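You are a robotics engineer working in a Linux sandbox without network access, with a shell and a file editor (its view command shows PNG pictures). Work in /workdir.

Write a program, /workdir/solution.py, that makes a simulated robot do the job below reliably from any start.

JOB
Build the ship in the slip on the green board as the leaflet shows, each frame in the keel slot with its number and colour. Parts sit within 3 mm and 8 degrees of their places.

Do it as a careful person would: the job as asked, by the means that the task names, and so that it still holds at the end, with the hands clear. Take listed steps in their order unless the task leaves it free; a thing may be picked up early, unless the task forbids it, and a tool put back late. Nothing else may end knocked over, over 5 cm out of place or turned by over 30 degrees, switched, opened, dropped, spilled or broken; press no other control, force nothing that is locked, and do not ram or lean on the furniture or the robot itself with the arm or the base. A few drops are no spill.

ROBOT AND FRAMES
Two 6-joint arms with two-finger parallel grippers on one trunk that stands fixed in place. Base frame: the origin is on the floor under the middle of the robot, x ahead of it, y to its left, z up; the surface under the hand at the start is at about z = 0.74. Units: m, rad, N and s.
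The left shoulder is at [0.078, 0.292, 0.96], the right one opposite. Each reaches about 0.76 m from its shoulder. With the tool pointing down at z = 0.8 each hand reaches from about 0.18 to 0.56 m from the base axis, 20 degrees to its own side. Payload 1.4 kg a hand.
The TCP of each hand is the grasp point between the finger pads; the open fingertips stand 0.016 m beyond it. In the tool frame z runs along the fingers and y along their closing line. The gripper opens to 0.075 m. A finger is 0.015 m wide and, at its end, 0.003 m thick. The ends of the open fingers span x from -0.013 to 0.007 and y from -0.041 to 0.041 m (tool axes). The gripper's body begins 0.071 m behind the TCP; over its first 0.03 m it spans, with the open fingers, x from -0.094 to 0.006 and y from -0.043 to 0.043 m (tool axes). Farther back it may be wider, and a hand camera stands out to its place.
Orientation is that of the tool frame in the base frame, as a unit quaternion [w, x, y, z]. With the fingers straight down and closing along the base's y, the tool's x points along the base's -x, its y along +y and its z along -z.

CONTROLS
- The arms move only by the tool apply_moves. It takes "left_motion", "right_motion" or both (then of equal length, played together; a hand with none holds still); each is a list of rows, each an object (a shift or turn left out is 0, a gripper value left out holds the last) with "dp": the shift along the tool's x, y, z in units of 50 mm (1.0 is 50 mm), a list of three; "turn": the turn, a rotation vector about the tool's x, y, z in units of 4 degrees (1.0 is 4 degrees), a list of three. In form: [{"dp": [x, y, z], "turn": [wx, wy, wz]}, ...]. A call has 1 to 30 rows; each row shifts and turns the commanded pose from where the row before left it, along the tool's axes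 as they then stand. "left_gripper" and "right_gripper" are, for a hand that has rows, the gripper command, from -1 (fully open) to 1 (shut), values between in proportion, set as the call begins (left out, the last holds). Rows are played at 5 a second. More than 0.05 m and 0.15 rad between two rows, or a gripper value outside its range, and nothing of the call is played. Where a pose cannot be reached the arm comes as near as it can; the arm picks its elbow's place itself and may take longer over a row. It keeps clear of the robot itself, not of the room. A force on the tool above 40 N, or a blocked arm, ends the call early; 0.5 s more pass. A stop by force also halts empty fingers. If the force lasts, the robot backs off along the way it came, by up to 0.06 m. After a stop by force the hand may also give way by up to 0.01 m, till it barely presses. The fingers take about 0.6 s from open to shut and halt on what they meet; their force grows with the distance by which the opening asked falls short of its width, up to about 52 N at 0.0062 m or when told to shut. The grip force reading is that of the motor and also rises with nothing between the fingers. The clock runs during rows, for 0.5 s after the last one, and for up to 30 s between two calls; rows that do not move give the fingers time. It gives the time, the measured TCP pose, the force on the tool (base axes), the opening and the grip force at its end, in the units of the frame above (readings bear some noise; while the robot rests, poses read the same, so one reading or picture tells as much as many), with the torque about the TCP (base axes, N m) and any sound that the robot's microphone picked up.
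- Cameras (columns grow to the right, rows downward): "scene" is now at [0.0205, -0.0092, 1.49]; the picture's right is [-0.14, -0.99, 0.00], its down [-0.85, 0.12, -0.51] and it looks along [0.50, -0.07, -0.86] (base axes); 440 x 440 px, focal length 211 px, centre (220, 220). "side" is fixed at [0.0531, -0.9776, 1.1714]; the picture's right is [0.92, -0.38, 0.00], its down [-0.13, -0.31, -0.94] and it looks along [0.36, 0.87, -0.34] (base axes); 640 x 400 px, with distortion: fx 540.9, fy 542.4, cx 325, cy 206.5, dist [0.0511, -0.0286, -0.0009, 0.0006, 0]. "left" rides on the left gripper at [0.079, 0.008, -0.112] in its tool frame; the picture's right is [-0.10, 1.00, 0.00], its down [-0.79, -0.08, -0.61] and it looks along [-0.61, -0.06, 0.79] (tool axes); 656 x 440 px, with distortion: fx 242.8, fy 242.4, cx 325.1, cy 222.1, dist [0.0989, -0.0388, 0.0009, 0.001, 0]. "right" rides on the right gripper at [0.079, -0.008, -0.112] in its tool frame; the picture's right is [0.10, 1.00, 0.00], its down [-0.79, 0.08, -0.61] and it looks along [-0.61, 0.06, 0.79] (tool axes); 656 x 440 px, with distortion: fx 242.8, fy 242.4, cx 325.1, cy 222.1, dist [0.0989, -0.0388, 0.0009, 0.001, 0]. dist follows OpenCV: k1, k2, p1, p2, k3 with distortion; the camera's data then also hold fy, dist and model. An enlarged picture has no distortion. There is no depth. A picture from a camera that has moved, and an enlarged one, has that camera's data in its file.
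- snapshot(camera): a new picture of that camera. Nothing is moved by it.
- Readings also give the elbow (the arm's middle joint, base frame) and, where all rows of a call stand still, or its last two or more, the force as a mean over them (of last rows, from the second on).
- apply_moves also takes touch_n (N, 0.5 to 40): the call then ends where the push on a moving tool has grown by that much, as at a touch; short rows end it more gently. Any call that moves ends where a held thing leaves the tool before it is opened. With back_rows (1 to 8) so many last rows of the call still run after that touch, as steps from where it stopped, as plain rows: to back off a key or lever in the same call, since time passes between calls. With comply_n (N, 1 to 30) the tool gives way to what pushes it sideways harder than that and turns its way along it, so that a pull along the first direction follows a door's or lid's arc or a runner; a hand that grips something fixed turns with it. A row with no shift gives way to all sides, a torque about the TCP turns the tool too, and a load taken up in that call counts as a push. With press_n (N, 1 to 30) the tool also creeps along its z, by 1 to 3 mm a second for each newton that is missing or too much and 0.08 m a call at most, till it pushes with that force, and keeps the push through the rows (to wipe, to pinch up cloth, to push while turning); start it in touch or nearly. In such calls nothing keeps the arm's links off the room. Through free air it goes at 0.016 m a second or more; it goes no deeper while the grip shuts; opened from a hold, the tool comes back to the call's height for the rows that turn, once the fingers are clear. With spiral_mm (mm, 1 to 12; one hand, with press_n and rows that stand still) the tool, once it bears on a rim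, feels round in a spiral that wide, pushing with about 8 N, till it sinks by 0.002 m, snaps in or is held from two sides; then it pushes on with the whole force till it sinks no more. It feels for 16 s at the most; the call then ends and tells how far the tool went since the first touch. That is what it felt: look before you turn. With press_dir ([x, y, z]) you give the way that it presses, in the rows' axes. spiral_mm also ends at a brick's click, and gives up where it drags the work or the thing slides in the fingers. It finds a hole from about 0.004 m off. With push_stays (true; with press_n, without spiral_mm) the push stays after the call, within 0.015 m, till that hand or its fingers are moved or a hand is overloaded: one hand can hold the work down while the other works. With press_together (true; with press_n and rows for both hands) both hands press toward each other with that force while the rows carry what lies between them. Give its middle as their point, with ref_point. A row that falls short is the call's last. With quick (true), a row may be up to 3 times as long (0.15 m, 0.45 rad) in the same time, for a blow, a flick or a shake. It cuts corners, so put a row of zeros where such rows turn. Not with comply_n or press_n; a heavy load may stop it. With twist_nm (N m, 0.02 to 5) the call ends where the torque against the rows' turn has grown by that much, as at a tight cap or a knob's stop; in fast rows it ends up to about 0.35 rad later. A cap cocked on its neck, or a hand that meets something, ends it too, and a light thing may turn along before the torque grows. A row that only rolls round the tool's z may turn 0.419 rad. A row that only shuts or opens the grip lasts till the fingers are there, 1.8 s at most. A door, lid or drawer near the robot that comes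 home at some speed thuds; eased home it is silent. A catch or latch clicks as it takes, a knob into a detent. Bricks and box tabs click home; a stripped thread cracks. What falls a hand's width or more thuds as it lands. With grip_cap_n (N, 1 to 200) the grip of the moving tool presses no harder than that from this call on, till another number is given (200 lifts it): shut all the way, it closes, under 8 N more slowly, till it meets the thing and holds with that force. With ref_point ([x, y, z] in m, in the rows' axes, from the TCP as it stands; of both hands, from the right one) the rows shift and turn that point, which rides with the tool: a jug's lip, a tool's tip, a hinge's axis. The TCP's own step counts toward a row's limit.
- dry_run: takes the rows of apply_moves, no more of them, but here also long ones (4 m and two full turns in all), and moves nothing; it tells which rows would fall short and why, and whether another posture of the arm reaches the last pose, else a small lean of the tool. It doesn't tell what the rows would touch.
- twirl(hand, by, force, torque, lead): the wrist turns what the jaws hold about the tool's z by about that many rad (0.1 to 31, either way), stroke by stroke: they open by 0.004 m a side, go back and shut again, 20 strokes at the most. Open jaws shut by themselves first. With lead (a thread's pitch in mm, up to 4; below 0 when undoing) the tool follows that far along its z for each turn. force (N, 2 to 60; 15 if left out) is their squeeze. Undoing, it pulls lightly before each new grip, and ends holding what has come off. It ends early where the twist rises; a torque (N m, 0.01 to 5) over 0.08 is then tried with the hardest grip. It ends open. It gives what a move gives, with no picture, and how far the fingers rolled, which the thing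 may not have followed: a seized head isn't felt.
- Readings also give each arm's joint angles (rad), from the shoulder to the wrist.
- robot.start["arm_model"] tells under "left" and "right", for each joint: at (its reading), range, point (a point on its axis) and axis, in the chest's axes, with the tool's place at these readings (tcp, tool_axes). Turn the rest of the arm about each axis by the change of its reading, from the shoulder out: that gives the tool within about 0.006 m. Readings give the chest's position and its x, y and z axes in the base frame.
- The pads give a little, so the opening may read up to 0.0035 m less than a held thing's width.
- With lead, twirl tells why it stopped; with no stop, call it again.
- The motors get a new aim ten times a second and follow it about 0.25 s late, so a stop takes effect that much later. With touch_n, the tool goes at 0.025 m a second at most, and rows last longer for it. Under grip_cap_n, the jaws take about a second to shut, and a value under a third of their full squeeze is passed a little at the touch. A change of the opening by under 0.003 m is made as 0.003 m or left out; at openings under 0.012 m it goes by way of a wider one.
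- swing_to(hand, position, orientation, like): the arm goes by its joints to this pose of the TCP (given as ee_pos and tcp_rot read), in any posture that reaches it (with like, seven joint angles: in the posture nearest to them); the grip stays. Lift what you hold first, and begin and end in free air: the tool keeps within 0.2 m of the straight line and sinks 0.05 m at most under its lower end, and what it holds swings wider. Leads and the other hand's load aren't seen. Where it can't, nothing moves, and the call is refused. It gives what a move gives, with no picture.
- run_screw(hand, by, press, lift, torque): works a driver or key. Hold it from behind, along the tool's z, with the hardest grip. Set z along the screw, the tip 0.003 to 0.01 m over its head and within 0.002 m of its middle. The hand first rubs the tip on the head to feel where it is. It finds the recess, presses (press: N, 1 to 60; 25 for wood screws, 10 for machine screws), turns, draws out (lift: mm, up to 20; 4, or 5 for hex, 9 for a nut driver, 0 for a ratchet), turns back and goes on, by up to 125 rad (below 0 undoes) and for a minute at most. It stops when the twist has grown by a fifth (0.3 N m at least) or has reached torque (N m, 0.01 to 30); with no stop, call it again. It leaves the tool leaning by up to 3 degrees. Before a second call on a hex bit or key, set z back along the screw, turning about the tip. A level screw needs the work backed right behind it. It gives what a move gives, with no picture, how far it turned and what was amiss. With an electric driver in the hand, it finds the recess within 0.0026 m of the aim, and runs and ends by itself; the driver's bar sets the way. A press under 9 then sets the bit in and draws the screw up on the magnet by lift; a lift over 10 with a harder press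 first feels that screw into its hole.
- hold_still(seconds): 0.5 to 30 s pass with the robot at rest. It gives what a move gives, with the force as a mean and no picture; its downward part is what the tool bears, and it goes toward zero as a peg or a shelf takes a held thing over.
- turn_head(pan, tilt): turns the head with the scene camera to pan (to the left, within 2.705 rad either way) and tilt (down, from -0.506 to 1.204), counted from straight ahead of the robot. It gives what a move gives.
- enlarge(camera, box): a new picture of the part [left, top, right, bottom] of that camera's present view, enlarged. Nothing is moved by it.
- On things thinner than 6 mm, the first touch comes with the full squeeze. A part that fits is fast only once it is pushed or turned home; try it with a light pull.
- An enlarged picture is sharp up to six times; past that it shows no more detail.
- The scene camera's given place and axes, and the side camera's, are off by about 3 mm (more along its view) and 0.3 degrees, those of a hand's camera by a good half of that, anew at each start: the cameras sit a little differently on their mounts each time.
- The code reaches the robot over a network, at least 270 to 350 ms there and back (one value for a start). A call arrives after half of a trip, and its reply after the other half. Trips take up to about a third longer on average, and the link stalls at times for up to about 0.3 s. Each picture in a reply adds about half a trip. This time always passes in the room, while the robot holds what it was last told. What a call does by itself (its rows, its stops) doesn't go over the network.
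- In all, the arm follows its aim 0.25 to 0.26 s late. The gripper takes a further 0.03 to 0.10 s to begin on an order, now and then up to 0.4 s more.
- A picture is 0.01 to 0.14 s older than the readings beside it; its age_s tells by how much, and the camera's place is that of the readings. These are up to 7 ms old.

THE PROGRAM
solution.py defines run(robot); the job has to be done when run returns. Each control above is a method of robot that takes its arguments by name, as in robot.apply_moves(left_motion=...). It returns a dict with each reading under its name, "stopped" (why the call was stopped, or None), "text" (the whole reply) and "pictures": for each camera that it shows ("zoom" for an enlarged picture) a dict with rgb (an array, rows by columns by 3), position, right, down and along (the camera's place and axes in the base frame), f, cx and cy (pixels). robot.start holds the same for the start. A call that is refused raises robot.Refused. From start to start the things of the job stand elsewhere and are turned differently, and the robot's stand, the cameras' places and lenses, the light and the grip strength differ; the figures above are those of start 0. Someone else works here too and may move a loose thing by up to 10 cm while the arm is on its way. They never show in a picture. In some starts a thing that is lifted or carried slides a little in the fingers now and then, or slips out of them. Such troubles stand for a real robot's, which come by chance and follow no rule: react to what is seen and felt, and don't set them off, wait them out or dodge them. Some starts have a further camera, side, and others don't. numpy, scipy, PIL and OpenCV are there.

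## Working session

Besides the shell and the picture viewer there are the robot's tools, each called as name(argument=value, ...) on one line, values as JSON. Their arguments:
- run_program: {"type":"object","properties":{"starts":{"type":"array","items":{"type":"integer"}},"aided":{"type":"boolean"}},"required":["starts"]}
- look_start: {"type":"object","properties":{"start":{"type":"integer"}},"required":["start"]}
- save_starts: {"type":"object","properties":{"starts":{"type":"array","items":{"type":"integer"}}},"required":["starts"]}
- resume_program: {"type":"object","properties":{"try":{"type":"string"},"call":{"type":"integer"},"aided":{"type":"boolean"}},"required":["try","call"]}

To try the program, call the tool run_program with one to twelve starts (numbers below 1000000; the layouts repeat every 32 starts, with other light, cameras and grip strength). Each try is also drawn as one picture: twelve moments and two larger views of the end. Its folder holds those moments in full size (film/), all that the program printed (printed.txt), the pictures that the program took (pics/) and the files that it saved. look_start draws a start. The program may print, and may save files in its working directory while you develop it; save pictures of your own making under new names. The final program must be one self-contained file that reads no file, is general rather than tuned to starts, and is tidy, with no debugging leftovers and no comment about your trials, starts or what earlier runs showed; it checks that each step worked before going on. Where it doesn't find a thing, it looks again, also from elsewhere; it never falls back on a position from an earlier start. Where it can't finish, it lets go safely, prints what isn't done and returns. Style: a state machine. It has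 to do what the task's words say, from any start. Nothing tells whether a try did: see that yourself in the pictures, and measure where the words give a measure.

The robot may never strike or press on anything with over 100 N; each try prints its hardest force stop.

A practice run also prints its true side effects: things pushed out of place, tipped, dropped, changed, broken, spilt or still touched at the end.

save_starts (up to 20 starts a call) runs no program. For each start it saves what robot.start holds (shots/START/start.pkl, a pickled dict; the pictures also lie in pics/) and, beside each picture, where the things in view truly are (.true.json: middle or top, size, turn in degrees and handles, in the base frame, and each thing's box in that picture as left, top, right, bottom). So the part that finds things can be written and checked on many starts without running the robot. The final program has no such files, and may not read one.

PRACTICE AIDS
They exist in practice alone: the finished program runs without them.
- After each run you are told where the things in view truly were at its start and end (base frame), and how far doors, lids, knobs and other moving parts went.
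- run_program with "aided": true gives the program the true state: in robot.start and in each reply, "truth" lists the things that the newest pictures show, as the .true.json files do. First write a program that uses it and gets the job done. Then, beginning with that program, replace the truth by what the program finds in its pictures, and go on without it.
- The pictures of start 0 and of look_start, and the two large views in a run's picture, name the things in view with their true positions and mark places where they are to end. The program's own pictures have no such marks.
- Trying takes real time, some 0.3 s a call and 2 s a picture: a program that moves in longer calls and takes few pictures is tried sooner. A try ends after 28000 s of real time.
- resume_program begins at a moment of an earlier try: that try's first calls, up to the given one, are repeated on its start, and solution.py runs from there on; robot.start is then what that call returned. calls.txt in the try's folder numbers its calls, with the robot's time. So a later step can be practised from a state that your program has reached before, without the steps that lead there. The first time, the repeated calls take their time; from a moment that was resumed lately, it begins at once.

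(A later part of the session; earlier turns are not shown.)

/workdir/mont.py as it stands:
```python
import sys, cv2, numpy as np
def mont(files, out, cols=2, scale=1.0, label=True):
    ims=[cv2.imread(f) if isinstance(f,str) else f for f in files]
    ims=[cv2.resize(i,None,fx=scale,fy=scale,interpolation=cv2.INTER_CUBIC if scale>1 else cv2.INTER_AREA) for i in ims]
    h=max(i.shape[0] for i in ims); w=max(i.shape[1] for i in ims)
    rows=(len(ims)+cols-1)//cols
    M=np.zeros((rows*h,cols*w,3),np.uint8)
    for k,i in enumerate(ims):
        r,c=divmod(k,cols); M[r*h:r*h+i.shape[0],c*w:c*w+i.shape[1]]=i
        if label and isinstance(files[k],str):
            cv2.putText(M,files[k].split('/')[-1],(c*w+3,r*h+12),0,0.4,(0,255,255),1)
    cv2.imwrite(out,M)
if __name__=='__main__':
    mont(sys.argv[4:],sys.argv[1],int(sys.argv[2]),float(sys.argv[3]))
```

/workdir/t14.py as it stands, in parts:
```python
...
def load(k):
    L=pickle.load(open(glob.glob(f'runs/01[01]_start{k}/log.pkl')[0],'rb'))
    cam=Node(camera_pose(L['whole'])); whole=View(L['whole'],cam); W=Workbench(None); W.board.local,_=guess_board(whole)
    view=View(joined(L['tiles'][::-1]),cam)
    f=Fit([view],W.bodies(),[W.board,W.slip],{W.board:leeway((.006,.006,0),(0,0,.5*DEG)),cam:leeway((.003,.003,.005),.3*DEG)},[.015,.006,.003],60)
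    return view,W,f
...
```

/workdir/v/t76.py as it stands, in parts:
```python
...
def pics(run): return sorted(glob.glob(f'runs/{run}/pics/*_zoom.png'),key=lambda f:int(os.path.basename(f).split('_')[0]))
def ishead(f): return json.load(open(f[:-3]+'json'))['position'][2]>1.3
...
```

View /workdir/runs/041_start112/film.png

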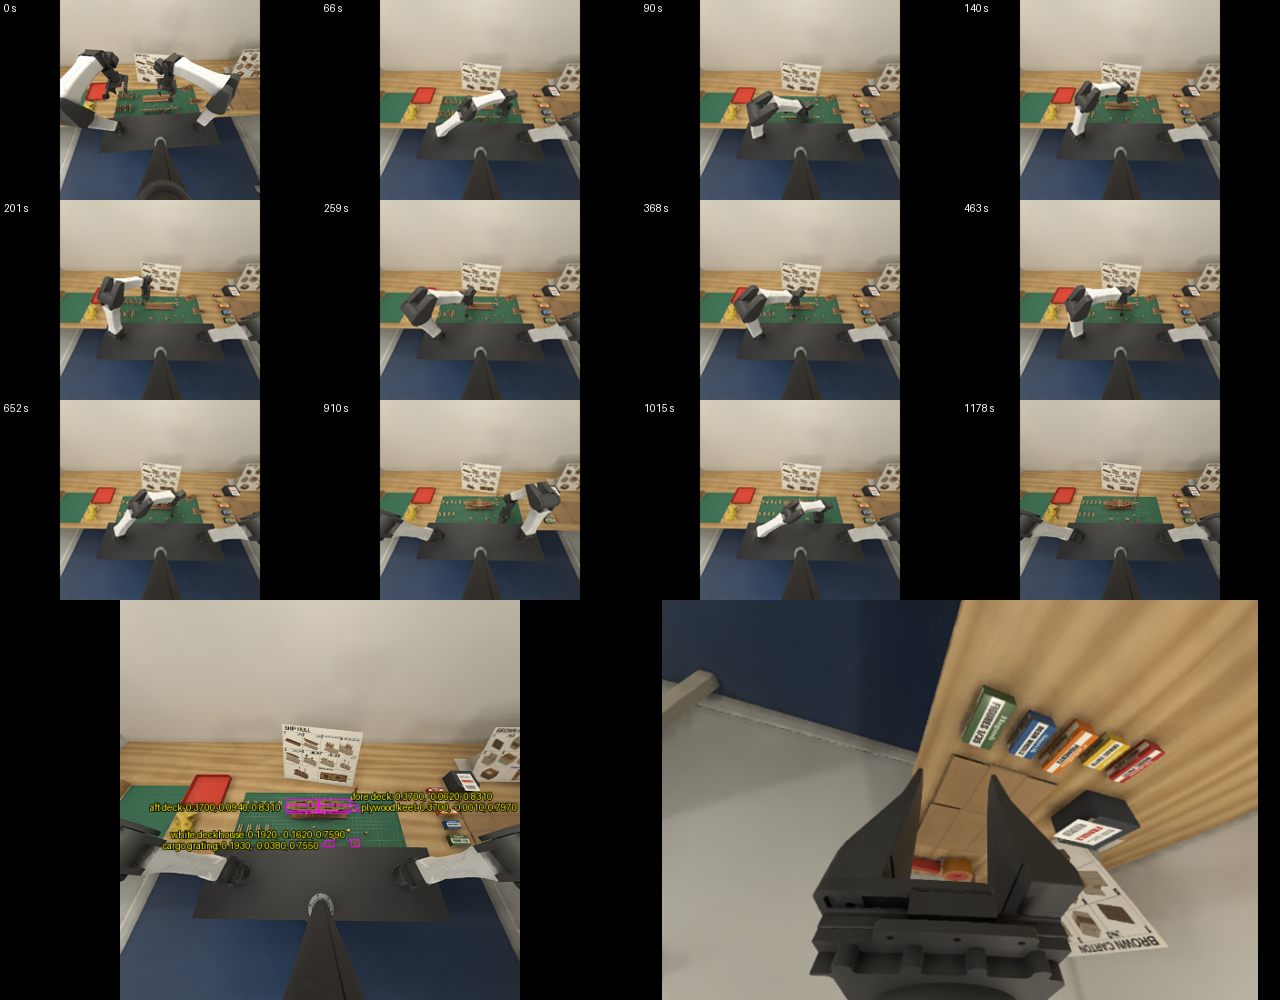

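```bash
cd /workdir; cat t33.py; cat v/t76.py; cat mk.sh; cat dbg.py | head -120
```

```text
from dev import *
class R: pass
def world(k):
    W=Workbench(None); B,P=pickle.load(open(f'v/surv{k}.pkl','rb')); W.board.local=B
    for p in W.parts:
        T,p.merit=P[p.name]
        if p.kind is CASK and T[0,2]>.5: T=T@turned_about(p.shape.middle,(np.pi,0,0))
        p.put(T,W.board)
    r=R(); r.start=pickle.load(open(f'shots/{k}/start.pkl','rb')); return W,[Arm(r,h) for h in HANDS]
def desc(pl):
    lean=np.degrees(np.arcsin(-pl.grip[2,0])); return f"{pl.arm.hand[0].upper()}{pl.cost:.0f}/{lean:.0f}"
if __name__=='__main__':
  for k in map(int,sys.argv[1:]):
    W,arms=world(k); out=[]; t0=time.time(); fetched=[]
    while True:
        p=hemmed_in(W,arms,fetched)
        if not p: break
        try:
            pl=make_plan(W,arms,p,True); p.put(pl.place.host.pose@pl.place.local,pl.place.host)
            if not p.rest: p.local=flat_pose(*p.local[:2,3],0,yaw_of(p.local))
            out.append(f'[early {p.name} {desc(pl)} to {p.pose[:3,3]} {p.pose[:3,2]}]')
        except Trouble: out.append(f'[early {p.name} FAIL]'); p.failures=3
        fetched.append(p)
    out.append(f'{time.time()-t0:.0f}s')
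    for p in W.parts:
        s=p.name.replace('frame ','f')+':'
        try:
            if not p.found: raise Trouble
            for n in range(3):
                pl=make_plan(W,arms,p); s+=desc(pl)
                p.put(pl.place.host.pose@pl.place.local,pl.place.host)
                if pl.place.host is p.host: break
                s+='>' if pl.place.gates is BOARD_WAY[0] else '>>'
        except Trouble as e: s+='FAIL'; p.put(p.host.pose@p.seat,p.host)
        p.merit=2; p.seated=True; out.append(s)
    print(k,f'{time.time()-t0:.0f}s',' '.join(out),flush=True)
import sys,glob,json,os; sys.path.insert(0,'.')
import cv2,numpy as np
from mont import mont
def pics(run): return sorted(glob.glob(f'runs/{run}/pics/*_zoom.png'),key=lambda f:int(os.path.basename(f).split('_')[0]))
def ishead(f): return json.load(open(f[:-3]+'json'))['position'][2]>1.3
if __name__=='__main__':
    for run in sys.argv[1:]:
        P=pics(run); print(run,len(P),''.join('H' if ishead(f) else '.' for f in P[-260:]))
#!/bin/bash
# [R="'030_start1',57,'approach'"] [D=0.2] [T=4500] mk.sh LIMIT: dev build with instrumentation
cd /workdir
ST=$(python3 - <<'P'
import re
s=open('src/80_build.py').read(); a=s.index('# --- states'); b=s.index('# ---',a+10)
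print(re.findall(r'def (\w+)\(self\)',s[a:b]))
P
)
sed "s/__LIMIT__/${1:-19}/; s/__RESUME__/(${R})/; s/__DROPS__/${D:-0}/; s/__REAL__/${T:-4500}/; s/__STATES__/$ST/" dbg.py > v/dbg_.py
./build.sh v/dbg_.py


# ---- development instrumentation
import os, time, pickle, traceback
LIMIT = int(os.environ.get('X', 0)) or __LIMIT__
RESUME = __RESUME__
DROPS = __DROPS__
REAL_LIMIT = __REAL__
_states = open('states.pkl', 'wb')
_log = open('log.txt', 'w', buffering=1)
_looks = open('looks.pkl', 'wb'); _n = [0]; _moves = open('moves.pkl', 'wb')
np.set_printoptions(precision=1, suppress=True, linewidth=250)
def tilt_of(T): return np.arccos(np.clip(T[2, 2], -1, 1))
def L(*a): print(*a, file=_log)
def _overlay(view, fit):
    im = np.clip(view.rgb, 0, 255).astype(np.uint8)[:, :, ::-1].copy()
    for m in fit.marks:
        if m.view is not view: continue
        for p, a in zip(view.project(apply(m.body.pose, m.own)), m.agreement()):
            c = (0, 0, 255) if a < 0.4 else ((255, 255, 0) if m.printed else ((255, 0, 0) if m.body not in fit.free else (255, 0, 255)))
            x, y = np.rint(p).astype(int); im[max(y, 0):y + 2, max(x, 0):x + 2] = c
    return im
class _Robot:
    def __init__(s, r): s.r, s.start, s.Refused, s.calls, s.last, s.drop = r, r.start, r.Refused, 0, r.start, None
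    def __getattr__(s, k):
        def f(**kw):
            if k == 'apply_moves' and s.drop is not None:
                m = next(a for a in kw if a.endswith('motion')); n = int(s.drop * len(kw[m])); s.drop = None
                if n: f(**{m: kw[m][:n]})
                out = f(**{m: [{}] * 2, m.replace('motion', 'gripper'): 0.0 if s.last[m.replace('motion', 'grip_width')] < 0.02 else -1.0})
                out = f(**{m: [{}] * 4, m.replace('motion', 'gripper'): 1.0})
                L('   INJECTED DROP'); return dict(out, stopped='the held thing left the tool')
            s.calls += 1; out = getattr(s.r, k)(**kw)
            if k != 'enlarge': pickle.dump((s.calls, k, kw, {a: b for a, b in out.items() if a != 'pictures'}), _moves); _moves.flush()
            if 'truth' in out: s.truth = out['truth']
            if k == 'apply_moves':
                s.last = out
                if out['stopped']: L('   STOP', out['stopped'])
            return out
        return f
def _nodes(B): return {'board': B.bench.board, 'slip': B.bench.slip, 'left': B.arms[0].tool, 'right': B.arms[1].tool, **{p.name: p for p in B.bench.parts}}
_PART, _ARM = 'seated failures astray merit unsearched tried'.split(), 'drift fresh lag command parked calibrated q width'.split()
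def _snap(B, name):
    N = _nodes(B); key = {id(n): k for k, n in N.items()}; K = lambda n: key.get(id(n)); p = B.plan
    return dict(calls=B.robot.calls, state=name, nodes={k: (n.local, K(n.parent)) for k, n in N.items()}, head=B.bench.head and B.bench.head.local,
                parts={p.name: {a: copy.copy(getattr(p, a)) for a in _PART} for p in B.bench.parts},
                arms=[dict({k: copy.copy(getattr(a, k)) for k in _ARM}, error=a.linkage.error, doubt=a.linkage.doubt, camera=a.camera.local) for a in B.arms],
                arm=B.arm and B.arm.hand, part=K(B.part), anchor=B.anchor, aim=B.aim.copy(), fetched=[K(p) for p in B.fetched], uninspected=[K(p) for p in B.uninspected],
                plan=p and (p.cost, p.arm.hand, p.grip, p.width, (K(p.place.host), *p.place[1:]), p.rest))
def _restore(B, S):
    N = _nodes(B); A = {a.hand: a for a in B.arms}
    for k, (local, parent) in S['nodes'].items(): N[k].local, N[k].parent = local, N.get(parent)
    if S['head'] is not None: B.bench.head = Node(S['head'])
    for k, d in S['parts'].items(): N[k].__dict__.update(d)
    for a, d in zip(B.arms, S['arms']):
        d = dict(d); a.linkage.error, a.linkage.doubt, a.camera.local = d.pop('error'), d.pop('doubt'), d.pop('camera'); a.__dict__.update(d)
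        for finger, side in zip(a.fingers, (1, -1)): finger.local = pose((0, side * a.width / 2, 0))
    B.arm, B.part, B.anchor, B.aim, B.fetched = A.get(S['arm']), N.get(S['part']), S['anchor'], S['aim'], [N[k] for k in S['fetched']]
    B.uninspected = [N[k] for k in S['uninspected']] if 'uninspected' in S else B.bench.parts[12:]
    if S['plan']: c, h, g, w, pl, *rs = S["plan"]; B.plan = Plan(c, A[h], g, w, (rs or [1])[0], Place(N[pl[0]], *pl[1:]))
def _load(run, calls, state=None):
    with open(f'/workdir/runs/{run}/states.pkl', 'rb') as f:
        while True:
            S = pickle.load(f)
            if S['calls'] == calls and state in (None, S['state']): return S
def _wrap(B):
    global Fit
    F0 = Fit
    class Fit(F0):
        def __init__(s, views, bodies, watched, free, reaches, starts=24):
            super().__init__(views, bodies, watched, free, reaches, starts)
            arm = next((a for a in B.arms if a.tool in free), None)
            if not arm and views and views[0].camera is B.bench.head and B.bench.parts[0] in free:
                _n[0] += 1; cv2.imwrite(f'f{_n[0]:03d}.jpg', _overlay(views[0], s), [1, 85])
                L(f'   f{_n[0]:03d} head', *[f'| {getattr(n, "name", "cam")} {s.support([n])[0]:.2f}/{s.support([n])[1]} {pose_twist(inv(s.base[n]) @ n.local) / np.repeat([MM, DEG], 3)}' for n in free])
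            if arm and len(free) > 1:
                _n[0] += 1; cv2.imwrite(f'f{_n[0]:03d}.jpg', _overlay(views[0], s), [1, 85])
                for v in views[1:]: cv2.imwrite(f'{"w" if v.camera is arm.camera else "h"}{_n[0]:03d}.jpg', _overlay(v, s), [1, 85])
                if 0: pickle.dump((_n[0], B.robot.calls, B.part.name, views[0].f, views[0].centre, views[0].gain, views[0].camera.pose, cv2.imencode('.jpg', np.clip(views[0].rgb, 0, 255).astype(np.uint8), [1, 95])[1], {**{p.name: p.pose for p in B.bench.known_parts()}, 'board': B.bench.board.pose, 'f0': arm.fingers[0].pose, 'f1': arm.fingers[1].pose}, B.anchor is not None), _looks); _looks.flush()
                t = pose_twist(inv(s.base[arm.tool]) @ arm.tool.local)
                st = s.support(B.bench.landmarks + [p for p in B.bench.parts if p.seated], [v for v in views if v.camera is arm.camera])
                txt = f'   f{_n[0]:03d} v{len(views)} tool{t[:3] / MM}{t[3:] / DEG} st {st[0]:.2f}/{st[1]}'
                for node in free:
                    if node is not arm.tool and node is not B.bench.head:
                        t = pose_twist(inv(s.base[node]) @ node.local); su = s.support([node] if node is not arm.camera else arm.fingers, views[:1])
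                        if su[1] or node is B.part: txt += f' | {getattr(node, "name", "cam")} {su[0]:.2f}/{su[1]} {t[:3] / MM}{t[3:] / DEG}'
                        if views[-1].camera is not arm.camera and node is B.part: su = s.support([node], views[-1:]); txt += f' head {su[0]:.2f}/{su[1]}'
                L(txt)
    def state(name):
        f = getattr(B, name)
        def g():
            L(f'[{B.robot.calls} t={B.robot.last.get("time", 0):.0f} real={time.time() - t0:.0f} cpu={time.process_time():.0f}] {name} {B.part.name if B.part else ""}')
            pickle.dump(_snap(B, name), _states); _states.flush()
            if name == 'choose' and (sum(p.seated for p in B.bench.parts) >= LIMIT + (LIMIT == 19) or time.time() - t0 > REAL_LIMIT): return B.finish
            if name == 'carry' and DROPS and B.plan.place.host is B.part.host and B.part.name not in dropped and _rng.random() < DROPS:
                dropped.append(B.part.name); B.robot.drop = _rng.random()
            try: out = f()
            except Exception as e: L('   EXC', repr(e)); raise
            if name == 'check' and 'truth' in B.robot.__dict__:
                th = B.robot.truth; th = th['things'] if isinstance(th, dict) else th
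                me = apply(B.part.pose, B.part.shape.middle); t = min(th, key=lambda t: norm(t['centre'] - me))
                L('   TRUTH', t['name'], t['centre'], t.get('foot_top_z'), t['yaw'], t['tilt'], 'mine', me / MM)
            if name == 'survey':
                L('   missing', [f'{p.name} {p.merit:.2f}' for p in B.bench.parts if p.merit < SURE and not p.seated])
            if name == 'comb': L(f'   merit {B.part.merit:.2f}', apply(B.part.pose, B.part.shape.middle) / MM, f'tilt {tilt_of(B.part.pose) / DEG:.0f}')
            if name == 'choose' and B.plan and out.__name__ in ('approach', 'calibrate'):
                p = B.plan; L(f'   plan {B.part.name} {p.arm.hand} cost {p.cost:.1f} spot {apply(p.grip, PAD) / MM} lean {np.degrees(np.arcsin(-p.grip[2, 0])):.0f} to {getattr(p.place.host, "name", "board/slip")} {p.place.local[:3, 3] / MM}')
            return out
        g.__name__ = name; setattr(B, name, g)
    t0 = time.time(); dropped = []; _rng = np.random.default_rng()
    for name in __STATES__: state(name)
    sw0 = B.bench.sway
    def sway(m): out = sw0(m); L(f'   SWAY {m.name} {out / MM:.1f}'); return out
    B.bench.sway = sway
    tb0 = B.take_bearings
    def take_bearings(*a):
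        T = B.arm.tool.local; v = tb0(*a); d = (B.arm.tool.local - T)[:3, 3] / MM
        if norm(d) > 8: L('   BEARINGS', d)
        return v
    B.take_bearings = take_bearings
```

```bash
cd /workdir; time OMP_NUM_THREADS=1 python3 t33.py 18 16 2>&1 | tail -60
```

```text
18 9s [early far cask L18/28 to [0.34 0.   0.74] [0. 0. 1.]] [early near cask R28/-21 to [ 0.34 -0.24  0.74] [0. 0. 1.]] 5s keel:R4/35 f1:L2/35 f2:L2/28 f3:L2/28 f4:L2/35 f5:L2/35 f6:L3/42 f7:L3/42 f8:L4/49 f9:L10/56 aft deck:R9/35 fore deck:R6/14 deckhouse:L6/-14 grating:R6/-21 far cask:R6/35 near cask:R5/28 capstan:R4/21 aft mast:R4/42 fore mast:R3/35
16 14s 2s keel:L3/7 f1:L4/7 f2:L2/28 f3:L4/7 f4:L2/28 f5:L4/7 f6:L2/28 f7:L5/7 f8:L2/28 f9:L2/28 aft deck:R2/14 fore deck:R2/7 deckhouse:R22/-28>L3/21 grating:R21/-21>R4/7 far cask:R4/14 near cask:L4/21 capstan:R3/-0 aft mast:R2/28 fore mast:R1/14
real	0m27.483s
user	0m26.559s
sys	0m0.427s
```

```bash
cd /workdir; python3 v/t76.py 041_start112 041_start114 041_start119 041_start103; cat > v/t82.py <<'EOF'
import sys; sys.path.insert(0,'.'); sys.path.insert(0,'v')
from t76 import *
run=sys.argv[1]; a,b=int(sys.argv[2]),int(sys.argv[3])
P=pics(run)
for i,f in list(enumerate(P))[a:b if b else None]:
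    J=json.load(open(f[:-3]+'json'))
    if not ishead(f): print(i,os.path.basename(f),np.round(J['position'],3),np.round(J['along'],2),round(J['f']))
EOF
python3 v/t82.py 041_start112 -260 0 | head -90; cat mont.py
```

```text
041_start112 297 .H.H.H.H.....................................................................................................................H.H..H.H.H.H.H.H.H.....H.H..H.H.H.H.H.H.H.H.H.H...............HHHHHHH..HHHHHHH....HHHHHHH..HHHHHHH....HHHHHHH..HHHHHHH..........HHHHHHH
041_start114 262 HHH..........................H.H..H.H.H.H.H.H.H.H.H............................................................................................................................HHHH....H.H..H.H.H.H.H.H.H.H.H.H.H.....H.H..H.H.H.H.H................................
041_start119 458 ...H.H..H.H.H.H.H.H.H.H.........................................................................HHHHHHHHH......................HHHHHHHHH......................HHHHHHHHH......................HHHHHHHHH......................HHHHHHHHH......................HHHHHHHHH
041_start103 392 .....................................................................................H.H..H.H.H.H.....H.H..H.H.H.H.H.H.H.H.....HHHHHHHHH......................HHHHHHHHH........HHHHHHHHH........HHHHHHHHH...........................................................
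37 080_zoom.png [0.384 0.118 0.917] [-0.1  -0.74 -0.67] 291
39 084_zoom.png [0.383 0.116 0.916] [-0.1  -0.73 -0.68] 291
41 087_zoom.png [0.382 0.116 0.916] [-0.1  -0.73 -0.68] 291
43 090_zoom.png [0.382 0.116 0.915] [-0.09 -0.73 -0.68] 291
45 096_zoom.png [0.381 0.119 0.962] [-0.1  -0.72 -0.69] 344
46 099_zoom.png [0.206 0.379 0.935] [ 0.68 -0.1  -0.73] 813
47 100_zoom.png [0.206 0.379 0.935] [ 0.68 -0.1  -0.73] 232
48 102_zoom.png [0.203 0.379 0.897] [ 0.67 -0.08 -0.74] 748
49 106_zoom.png [0.202 0.378 0.93 ] [ 0.67 -0.08 -0.74] 748
50 108_zoom.png [0.304 0.151 0.992] [ 0.66 -0.09 -0.75] 621
51 109_zoom.png [0.304 0.151 0.992] [ 0.66 -0.09 -0.75] 232
52 112_zoom.png [0.303 0.149 0.98 ] [ 0.66 -0.08 -0.75] 635
53 114_zoom.png [0.303 0.149 0.964] [ 0.66 -0.07 -0.75] 673
54 116_zoom.png [0.304 0.149 0.951] [ 0.65 -0.07 -0.75] 698
55 119_zoom.png [0.304 0.149 0.951] [ 0.65 -0.08 -0.75] 701
56 121_zoom.png [0.306 0.148 0.948] [ 0.65 -0.07 -0.76] 698
57 124_zoom.png [0.304 0.149 0.929] [ 0.66 -0.07 -0.75] 741
58 128_zoom.png [0.304 0.149 0.966] [ 0.65 -0.07 -0.76] 825
59 130_zoom.png [0.268 0.333 0.894] [ 0.89 -0.08 -0.44] 821
60 131_zoom.png [0.268 0.333 0.894] [ 0.89 -0.08 -0.44] 232
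61 134_zoom.png [0.266 0.333 0.853] [ 0.89 -0.08 -0.44] 821
62 137_zoom.png [0.263 0.334 0.885] [ 0.89 -0.08 -0.45] 821
63 139_zoom.png [0.225 0.118 0.948] [ 0.89 -0.07 -0.46] 581
64 140_zoom.png [0.225 0.118 0.948] [ 0.89 -0.07 -0.46] 232
65 143_zoom.png [0.224 0.119 0.936] [ 0.89 -0.07 -0.46] 622
66 145_zoom.png [0.225 0.119 0.936] [ 0.89 -0.07 -0.46] 617
67 147_zoom.png [0.225 0.119 0.919] [ 0.89 -0.07 -0.46] 681
68 150_zoom.png [0.226 0.119 0.901] [ 0.88 -0.07 -0.46] 775
69 152_zoom.png [0.223 0.12  0.88 ] [ 0.9  -0.08 -0.43] 821
70 156_zoom.png [0.222 0.122 0.922] [ 0.89 -0.07 -0.44] 825
71 159_zoom.png [0.205 0.287 0.937] [ 0.67 -0.08 -0.74] 675
72 160_zoom.png [0.205 0.287 0.937] [ 0.67 -0.08 -0.74] 232
73 162_zoom.png [0.203 0.287 0.898] [ 0.66 -0.08 -0.75] 606
74 165_zoom.png [0.201 0.288 0.93 ] [ 0.66 -0.08 -0.75] 604
75 168_zoom.png [0.308 0.091 0.993] [ 0.65 -0.08 -0.75] 509
76 169_zoom.png [0.308 0.091 0.993] [ 0.65 -0.08 -0.76] 232
77 171_zoom.png [0.305 0.09  0.981] [ 0.65 -0.08 -0.75] 541
78 173_zoom.png [0.306 0.09  0.979] [ 0.66 -0.07 -0.75] 534
79 176_zoom.png [0.304 0.091 0.978] [ 0.65 -0.07 -0.75] 547
80 178_zoom.png [0.306 0.09  0.964] [ 0.66 -0.08 -0.75] 548
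81 180_zoom.png [0.307 0.09  0.948] [ 0.65 -0.08 -0.76] 570
82 182_zoom.png [0.308 0.09  0.931] [ 0.64 -0.08 -0.76] 601
83 187_zoom.png [0.307 0.092 0.968] [ 0.64 -0.08 -0.77] 680
84 189_zoom.png [0.263 0.426 0.892] [ 0.9  -0.09 -0.42] 809
85 190_zoom.png [0.263 0.426 0.892] [ 0.9  -0.09 -0.42] 232
86 192_zoom.png [0.264 0.425 0.853] [ 0.9  -0.08 -0.43] 809
87 196_zoom.png [0.261 0.425 0.884] [ 0.9  -0.08 -0.44] 815
88 198_zoom.png [0.223 0.059 0.948] [ 0.88 -0.07 -0.47] 561
89 199_zoom.png [0.223 0.059 0.947] [ 0.88 -0.07 -0.46] 232
90 201_zoom.png [0.225 0.06  0.938] [ 0.89 -0.06 -0.46] 583
91 203_zoom.png [0.225 0.06  0.921] [ 0.89 -0.06 -0.46] 635
92 206_zoom.png [0.225 0.059 0.904] [ 0.89 -0.07 -0.45] 702
93 208_zoom.png [0.226 0.06  0.888] [ 0.88 -0.07 -0.47] 813
94 212_zoom.png [0.226 0.061 0.927] [ 0.88 -0.06 -0.48] 809
95 214_zoom.png [0.203 0.423 0.933] [ 0.69 -0.09 -0.72] 614
96 215_zoom.png [0.203 0.423 0.933] [ 0.69 -0.09 -0.72] 232
97 218_zoom.png [0.202 0.424 0.896] [ 0.69 -0.08 -0.72] 547
98 221_zoom.png [0.201 0.424 0.927] [ 0.68 -0.08 -0.73] 545
99 223_zoom.png [0.306 0.03  0.993] [ 0.66 -0.08 -0.74] 485
100 224_zoom.png [0.306 0.03  0.992] [ 0.66 -0.07 -0.74] 232
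101 226_zoom.png [0.305 0.03  0.98 ] [ 0.66 -0.07 -0.75] 495
102 229_zoom.png [0.305 0.03  0.979] [ 0.66 -0.07 -0.75] 502
103 231_zoom.png [0.306 0.03  0.963] [ 0.66 -0.07 -0.75] 505
104 233_zoom.png [0.306 0.03  0.948] [ 0.66 -0.07 -0.75] 525
105 235_zoom.png [0.305 0.031 0.929] [ 0.66 -0.08 -0.74] 545
106 239_zoom.png [0.306 0.032 0.967] [ 0.65 -0.07 -0.75] 616
107 242_zoom.png [0.266 0.29  0.895] [ 0.89 -0.09 -0.45] 801
108 243_zoom.png [0.266 0.29  0.895] [ 0.89 -0.09 -0.45] 232
109 245_zoom.png [0.263 0.288 0.854] [ 0.89 -0.08 -0.45] 813
110 248_zoom.png [0.26  0.289 0.885] [ 0.89 -0.08 -0.46] 815
111 250_zoom.png [ 0.227 -0.     0.952] [ 0.88 -0.07 -0.47] 542
112 251_zoom.png [ 0.227 -0.     0.952] [ 0.88 -0.07 -0.47] 232
113 254_zoom.png [ 0.225 -0.     0.938] [ 0.88 -0.07 -0.47] 583
114 256_zoom.png [0.224 0.002 0.936] [ 0.88 -0.06 -0.47] 605
115 258_zoom.png [ 0.227 -0.     0.94 ] [ 0.88 -0.06 -0.47] 578
116 260_zoom.png [ 0.226 -0.     0.923] [ 0.88 -0.06 -0.47] 628
117 262_zoom.png [ 0.226 -0.     0.906] [ 0.88 -0.06 -0.47] 702
118 264_zoom.png [ 0.226 -0.     0.888] [ 0.88 -0.07 -0.47] 815
119 269_zoom.png [ 0.226 -0.     0.927] [ 0.88 -0.06 -0.47] 812
120 271_zoom.png [0.204 0.336 0.936] [ 0.67 -0.09 -0.74] 710
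121 272_zoom.png [0.204 0.336 0.936] [ 0.67 -0.09 -0.74] 232
122 274_zoom.png [0.205 0.334 0.898] [ 0.66 -0.08 -0.74] 626
123 277_zoom.png [0.203 0.333 0.93 ] [ 0.66 -0.08 -0.75] 624
124 280_zoom.png [ 0.303 -0.029  0.994] [ 0.66 -0.07 -0.74] 544
125 281_zoom.png [ 0.303 -0.029  0.994] [ 0.66 -0.07 -0.74] 232
126 283_zoom.png [ 0.308 -0.03   0.982] [ 0.65 -0.06 -0.76] 558
127 285_zoom.png [ 0.308 -0.029  0.964] [ 0.65 -0.07 -0.76] 578
128 287_zoom.png [ 0.309 -0.028  0.951] [ 0.65 -0.07 -0.76] 589
129 289_zoom.png [ 0.308 -0.028  0.932] [ 0.65 -0.08 -0.75] 624
130 294_zoom.png [ 0.309 -0.028  0.969] [ 0.65 -0.07 -0.76] 703
import sys, cv2, numpy as np
def mont(files, out, cols=2, scale=1.0, label=True):
    ims=[cv2.imread(f) if isinstance(f,str) else f for f in files]
    ims=[cv2.resize(i,None,fx=scale,fy=scale,interpolation=cv2.INTER_CUBIC if scale>1 else cv2.INTER_AREA) for i in ims]
    h=max(i.shape[0] for i in ims); w=max(i.shape[1] for i in ims)
    rows=(len(ims)+cols-1)//cols
    M=np.zeros((rows*h,cols*w,3),np.uint8)
    for k,i in enumerate(ims):
        r,c=divmod(k,cols); M[r*h:r*h+i.shape[0],c*w:c*w+i.shape[1]]=i
        if label and isinstance(files[k],str):
            cv2.putText(M,files[k].split('/')[-1],(c*w+3,r*h+12),0,0.4,(0,255,255),1)
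    cv2.imwrite(out,M)
if __name__=='__main__':
    mont(sys.argv[4:],sys.argv[1],int(sys.argv[2]),float(sys.argv[3]))Exception ignored on flushing sys.stdout:
BrokenPipeError: [Errno 32] Broken pipe
```

```bash
cd /workdir; python3 v/t82.py 041_start112 222 0; python3 - <<'EOF'
import sys; sys.path.insert(0,'.'); sys.path.insert(0,'v')
from t76 import *
P=pics('041_start112')
F=[f for f in P[222:] if not ishead(f)]
mont(F,'v/m.png',8,0.36)
print(cv2.imread('v/m.png').shape)
EOF
```

```text
222 477_zoom.png [ 0.138 -0.15   0.912] [ 0.45 -0.05 -0.89] 821
223 478_zoom.png [ 0.138 -0.15   0.912] [ 0.45 -0.05 -0.89] 232
231 489_zoom.png [ 0.123 -0.149  0.927] [ 0.56 -0.03 -0.83] 825
232 490_zoom.png [ 0.123 -0.149  0.927] [ 0.56 -0.03 -0.83] 232
240 500_zoom.png [ 0.143 -0.146  0.936] [ 0.46 -0.05 -0.89] 821
241 501_zoom.png [ 0.143 -0.146  0.936] [ 0.46 -0.05 -0.89] 232
242 504_zoom.png [ 0.136 -0.147  0.909] [ 0.46 -0.07 -0.89] 821
243 505_zoom.png [ 0.136 -0.147  0.909] [ 0.46 -0.07 -0.89] 232
251 516_zoom.png [ 0.124 -0.143  0.925] [ 0.56 -0.06 -0.83] 821
252 517_zoom.png [ 0.123 -0.143  0.925] [ 0.56 -0.06 -0.83] 232
260 527_zoom.png [ 0.143 -0.144  0.935] [ 0.46 -0.07 -0.89] 821
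261 528_zoom.png [ 0.143 -0.144  0.935] [ 0.46 -0.07 -0.89] 232
262 530_zoom.png [ 0.143 -0.144  0.912] [ 0.42 -0.09 -0.9 ] 821
263 531_zoom.png [ 0.143 -0.144  0.912] [ 0.42 -0.09 -0.9 ] 232
271 543_zoom.png [ 0.122 -0.144  0.929] [ 0.56 -0.08 -0.83] 821
272 544_zoom.png [ 0.122 -0.144  0.929] [ 0.56 -0.08 -0.83] 232
280 555_zoom.png [ 0.2   -0.172  0.948] [ 0.12  0.08 -0.99] 821
281 556_zoom.png [ 0.2   -0.172  0.948] [ 0.12  0.08 -0.99] 232
282 558_zoom.png [ 0.187 -0.172  0.919] [ 0.11  0.05 -0.99] 821
283 560_zoom.png [ 0.187 -0.172  0.918] [ 0.11  0.05 -0.99] 821
284 562_zoom.png [ 0.188 -0.173  0.919] [ 0.1   0.06 -0.99] 821
285 564_zoom.png [ 0.189 -0.174  0.919] [ 0.1   0.06 -0.99] 822
286 566_zoom.png [ 0.188 -0.174  0.919] [ 0.1   0.06 -0.99] 821
287 570_zoom.png [ 0.207 -0.173  0.948] [ 0.08  0.06 -0.99] 821
288 573_zoom.png [ 0.109 -0.149  0.917] [ 0.65 -0.06 -0.76] 821
289 574_zoom.png [ 0.109 -0.149  0.917] [ 0.65 -0.06 -0.76] 232
(640, 1888, 3)
```

View /workdir/v/m.png

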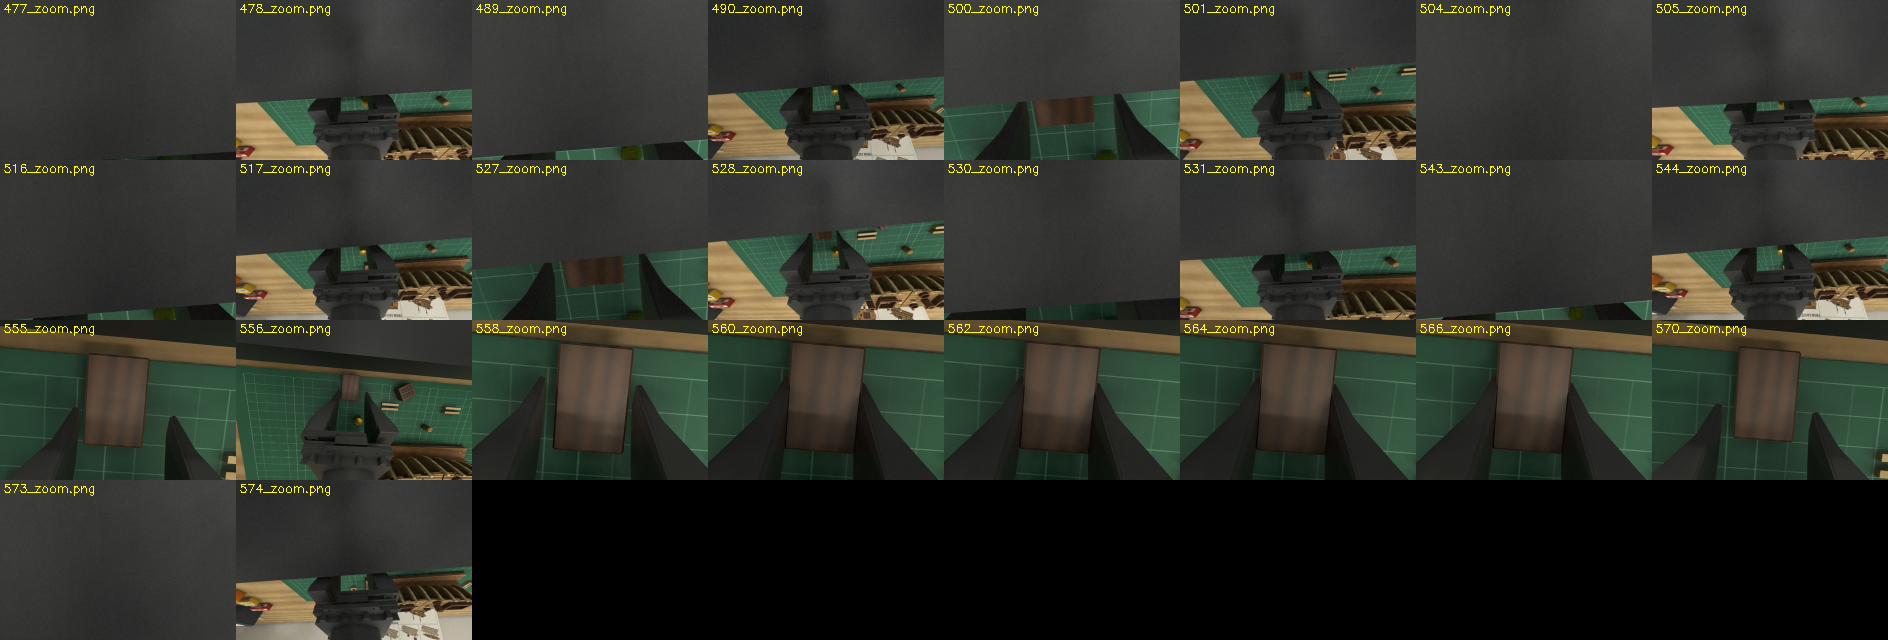

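```bash
cd /workdir; cat src/55_room.py; grep -n "SHELF" src/*.py
```

```text
# ----------------------------------------------------------------------------- room to move

class Relief:
    """The height of everything on the bench, grown by a row of margins, and the robot's own beam."""
    MARGINS = np.array([0, 1, 2, 3, 5, 8, 12, 18])
    CORNER, SIZE = np.array([-0.1, -0.9]), (950, 1700)      # the cells are 1 mm wide; heights are in 0.1 mm

    def __init__(self, board, bodies):
        x, y = np.ogrid[:self.SIZE[0], :self.SIZE[1]]
        x, y = x + (self.CORNER[0] - board[0, 3]) / MM, y + (self.CORNER[1] - board[1, 3]) / MM
        leaflet = np.minimum(1.6 * (x - 150), 270) * (x > 162) * (np.abs(y) < 260)
        clutter = 50.0 * ((y < -590) | (y > 495))
        heights = (10 * (np.maximum(leaflet, clutter) + board[2, 3] / MM - BOARD_THICK)).astype(np.int16)
        tops = []
        for body in bodies:
            T, shape = body.pose, body.hull
            for k in np.flatnonzero(shape.normals @ T[2, :3] > 0.15):
                points = apply(T, shape.points[shape.first[k]:shape.first[k + 1]])
                loops = np.split((points[:, :2] - self.CORNER) / MM, shape.cuts[k])
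                tops.append((10 * points[:, 2].max() / MM, loops))
        drawn = np.zeros(self.SIZE, np.int16)
        for height, loops in sorted(tops, key=lambda top: top[0]):
            cv2.fillPoly(drawn, [np.rint(8 * loop[:, ::-1]).astype(np.int32) for loop in loops], height, shift=3)
        layers = [np.maximum(heights, drawn)]
        for grow in np.diff(self.MARGINS).tolist():
            disc = cv2.getStructuringElement(cv2.MORPH_ELLIPSE, (2 * grow + 1, 2 * grow + 1))
            layers.append(cv2.dilate(layers[-1], disc) + 10 * grow)
        self.layers = cv2.merge(layers).reshape(-1, len(layers))

    def under(self, points):
        cell = np.clip(np.rint((points[..., :2] - self.CORNER) / MM).astype(int), 0, np.array(self.SIZE) - 1)
        return cell[..., 0] * self.SIZE[1] + cell[..., 1]

    def clearance(self, points):
        """For each set of points, the largest of the margins that it keeps, or -1, in mm."""
        over = (10 / MM * points[..., 2:]).astype(np.int16) > self.layers[self.under(points)]
        return np.r_[-1, self.MARGINS][over.all(-2).sum(-1)]

    def settled(self, part, poses, count):
        """Lets the part down from each pose and tips it until its middle is lowest, judged by so many points."""
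        skin, middle = RNG.permutation(part.skin)[:count], part.surface.mean(0, keepdims=True)
        for first in (0.01, 0.003):
            points, centres = apply(poses, skin), apply(poses, middle)
            sunk = self.layers[self.under(points), 0] * (MM / 10) - points[..., 2]
            arms = (points - centres)[..., :2]
            gain = inv(3 * arms.swapaxes(1, 2) @ arms / len(skin) + 0.02 ** 2 * np.eye(2))
            slope = np.zeros((len(poses), 2, 1))
            for soft in np.geomspace(first, first / 20, 8):
                left = sunk - (arms @ slope)[..., 0]
                share = np.exp((left - left.max(1, keepdims=True)) / soft)
                slope += soft * gain @ arms.swapaxes(1, 2) @ (share / share.sum(1, keepdims=True))[..., None]
            turn = np.c_[slope[:, 1], -slope[:, 0], np.zeros(len(poses))]
            poses = raised(turned_about(centres[:, 0], turn) @ poses, (sunk - (arms @ slope)[..., 0]).max(1))
        return poses


def robot_gap(points, joints):
    """For each set of points, how far it keeps from the beam and from the arm's own upper links, in mm."""
    beam = norm(np.maximum(np.maximum(SHELF.low - points, points - SHELF.high), 0), axis=-1)
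    shoulder, upper = joints[..., 1:2, :], joints[..., 2:3, :] - joints[..., 1:2, :]
    share = np.clip(np.sum((points - shoulder) * upper, -1) / np.sum(upper ** 2, -1), -0.3, 1)
    link = norm(points - shoulder - share[..., None] * upper, axis=-1) - 0.045
    return np.minimum(beam, link).min(-1) / MM


def link_points(joints):
    """Points on the underside of the forearm and the wrist."""
    centres = np.stack([(joints[:, 2] + joints[:, 3]) / 2, joints[:, 3], joints[:, 4]], 1)
    ring = 0.04 * np.array([(1, 0, -0.5), (-1, 0, -0.5), (0, 1, -0.5), (0, -1, -0.5), (0, 0, -1)])
    return (centres[:, :, None] + ring).reshape(len(joints), -1, 3)


def room_at(arm, q, skin, relief):
    """For each posture, the clearance from the things on the bench and from the robot itself."""
    T, _, joints = arm.linkage.true_chain(q, arm.linkage.error)
    points = apply(T, skin)
    return relief.clearance(np.concatenate([points, link_points(joints)], 1)), robot_gap(points, joints)


def strain(linkage, q):
    """How awkward each posture is: near full stretch, near a joint's stop, or with two wrist axes nearly in line."""
    joints = linkage.chain(q)[2]
    stretch = norm(joints[:, 3] - joints[:, 1], axis=1)
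    spare = np.minimum(q - linkage.low, linkage.high - q).min(1)
    excess = [(stretch - 0.46) / linkage.ease, (stretch - 0.502) / 0.004,
              (0.25 - spare) / 0.1, (0.8 - np.sin(q[:, 4])) / 0.1]
    return np.where((stretch > 0.513) | (spare < 0.06), np.inf, np.sum(np.maximum(excess, 0) ** 2, 0))


def find_path(arm, goal, skin, relief):
    """Postures from the present one to `goal` that keep clear: straight, or lifted and bowed aside."""
    linkage, ends = arm.linkage, np.array([arm.q, goal])
    poses = linkage.true_pose(ends)
    tops = np.r_[np.arange(poses[:, 2, 3].min(), 1.06, 0.015), RNG.uniform(poses[:, 2, 3].min(), 1.06, 150)]
    shifts = RNG.normal(0, 0.05, (len(tops), 2, 3)) * (np.arange(len(tops)) >= len(tops) - 150)[:, None, None]
    shifts[..., 2] = np.maximum(tops[:, None] - poses[:, 2, 3], 0)
    vias = linkage.solve(shifted(poses, shifts).reshape(-1, 4, 4), np.tile(ends, (len(tops), 1)))[0].reshape(-1, 2, 6)
    routes = np.concatenate([np.tile(ends[:1], (len(tops), 1, 1)), vias, np.tile(ends[1:], (len(tops), 1, 1))], 1)
    lengths = 0.5 * np.abs(np.diff(routes, axis=1)).max(2)
    end_room = room_at(arm, ends, skin, relief)
    for margin, robot_margin in ((18, 30), (12, 20), (5, 10)):
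        for index in np.argsort(lengths.sum(1) + norm(shifts[..., :2], axis=2).sum(1)):
            way = np.r_[0, np.cumsum(lengths[index] + 1e-9)]
            marks = np.linspace(0, way[-1], 3 + int(way[-1] / 0.012))
            path = np.stack([np.interp(marks, way, joint) for joint in routes[index].T], 1)
            slack = np.maximum(np.c_[marks, way[-1] - marks] - 0.02, 0) * 150 - 2
            needs = [np.minimum((room + slack).min(1), most) for room, most in zip(end_room, (margin, robot_margin))]
            if all((room >= need[sample]).all() for sample in (slice(2, None, 5), slice(None))
                   for room, need in zip(room_at(arm, path[sample], skin, relief), needs)):
                return path
    raise Trouble(f"there is no clear way for the {arm.hand} arm")


src/30_kit.py:194:SHELF = shelf_shape()
src/50_arm.py:11:    cramped = (T[..., :1, 3] < SHELF.high[0] + 0.04) & (along[..., :1] < 0)
src/55_room.py:59:    beam = norm(np.maximum(np.maximum(SHELF.low - points, points - SHELF.high), 0), axis=-1)
src/65_bench.py:13:        self.backdrop = [Body(bench_shape(), pose(), self.board), Body(SHELF, pose())]
```

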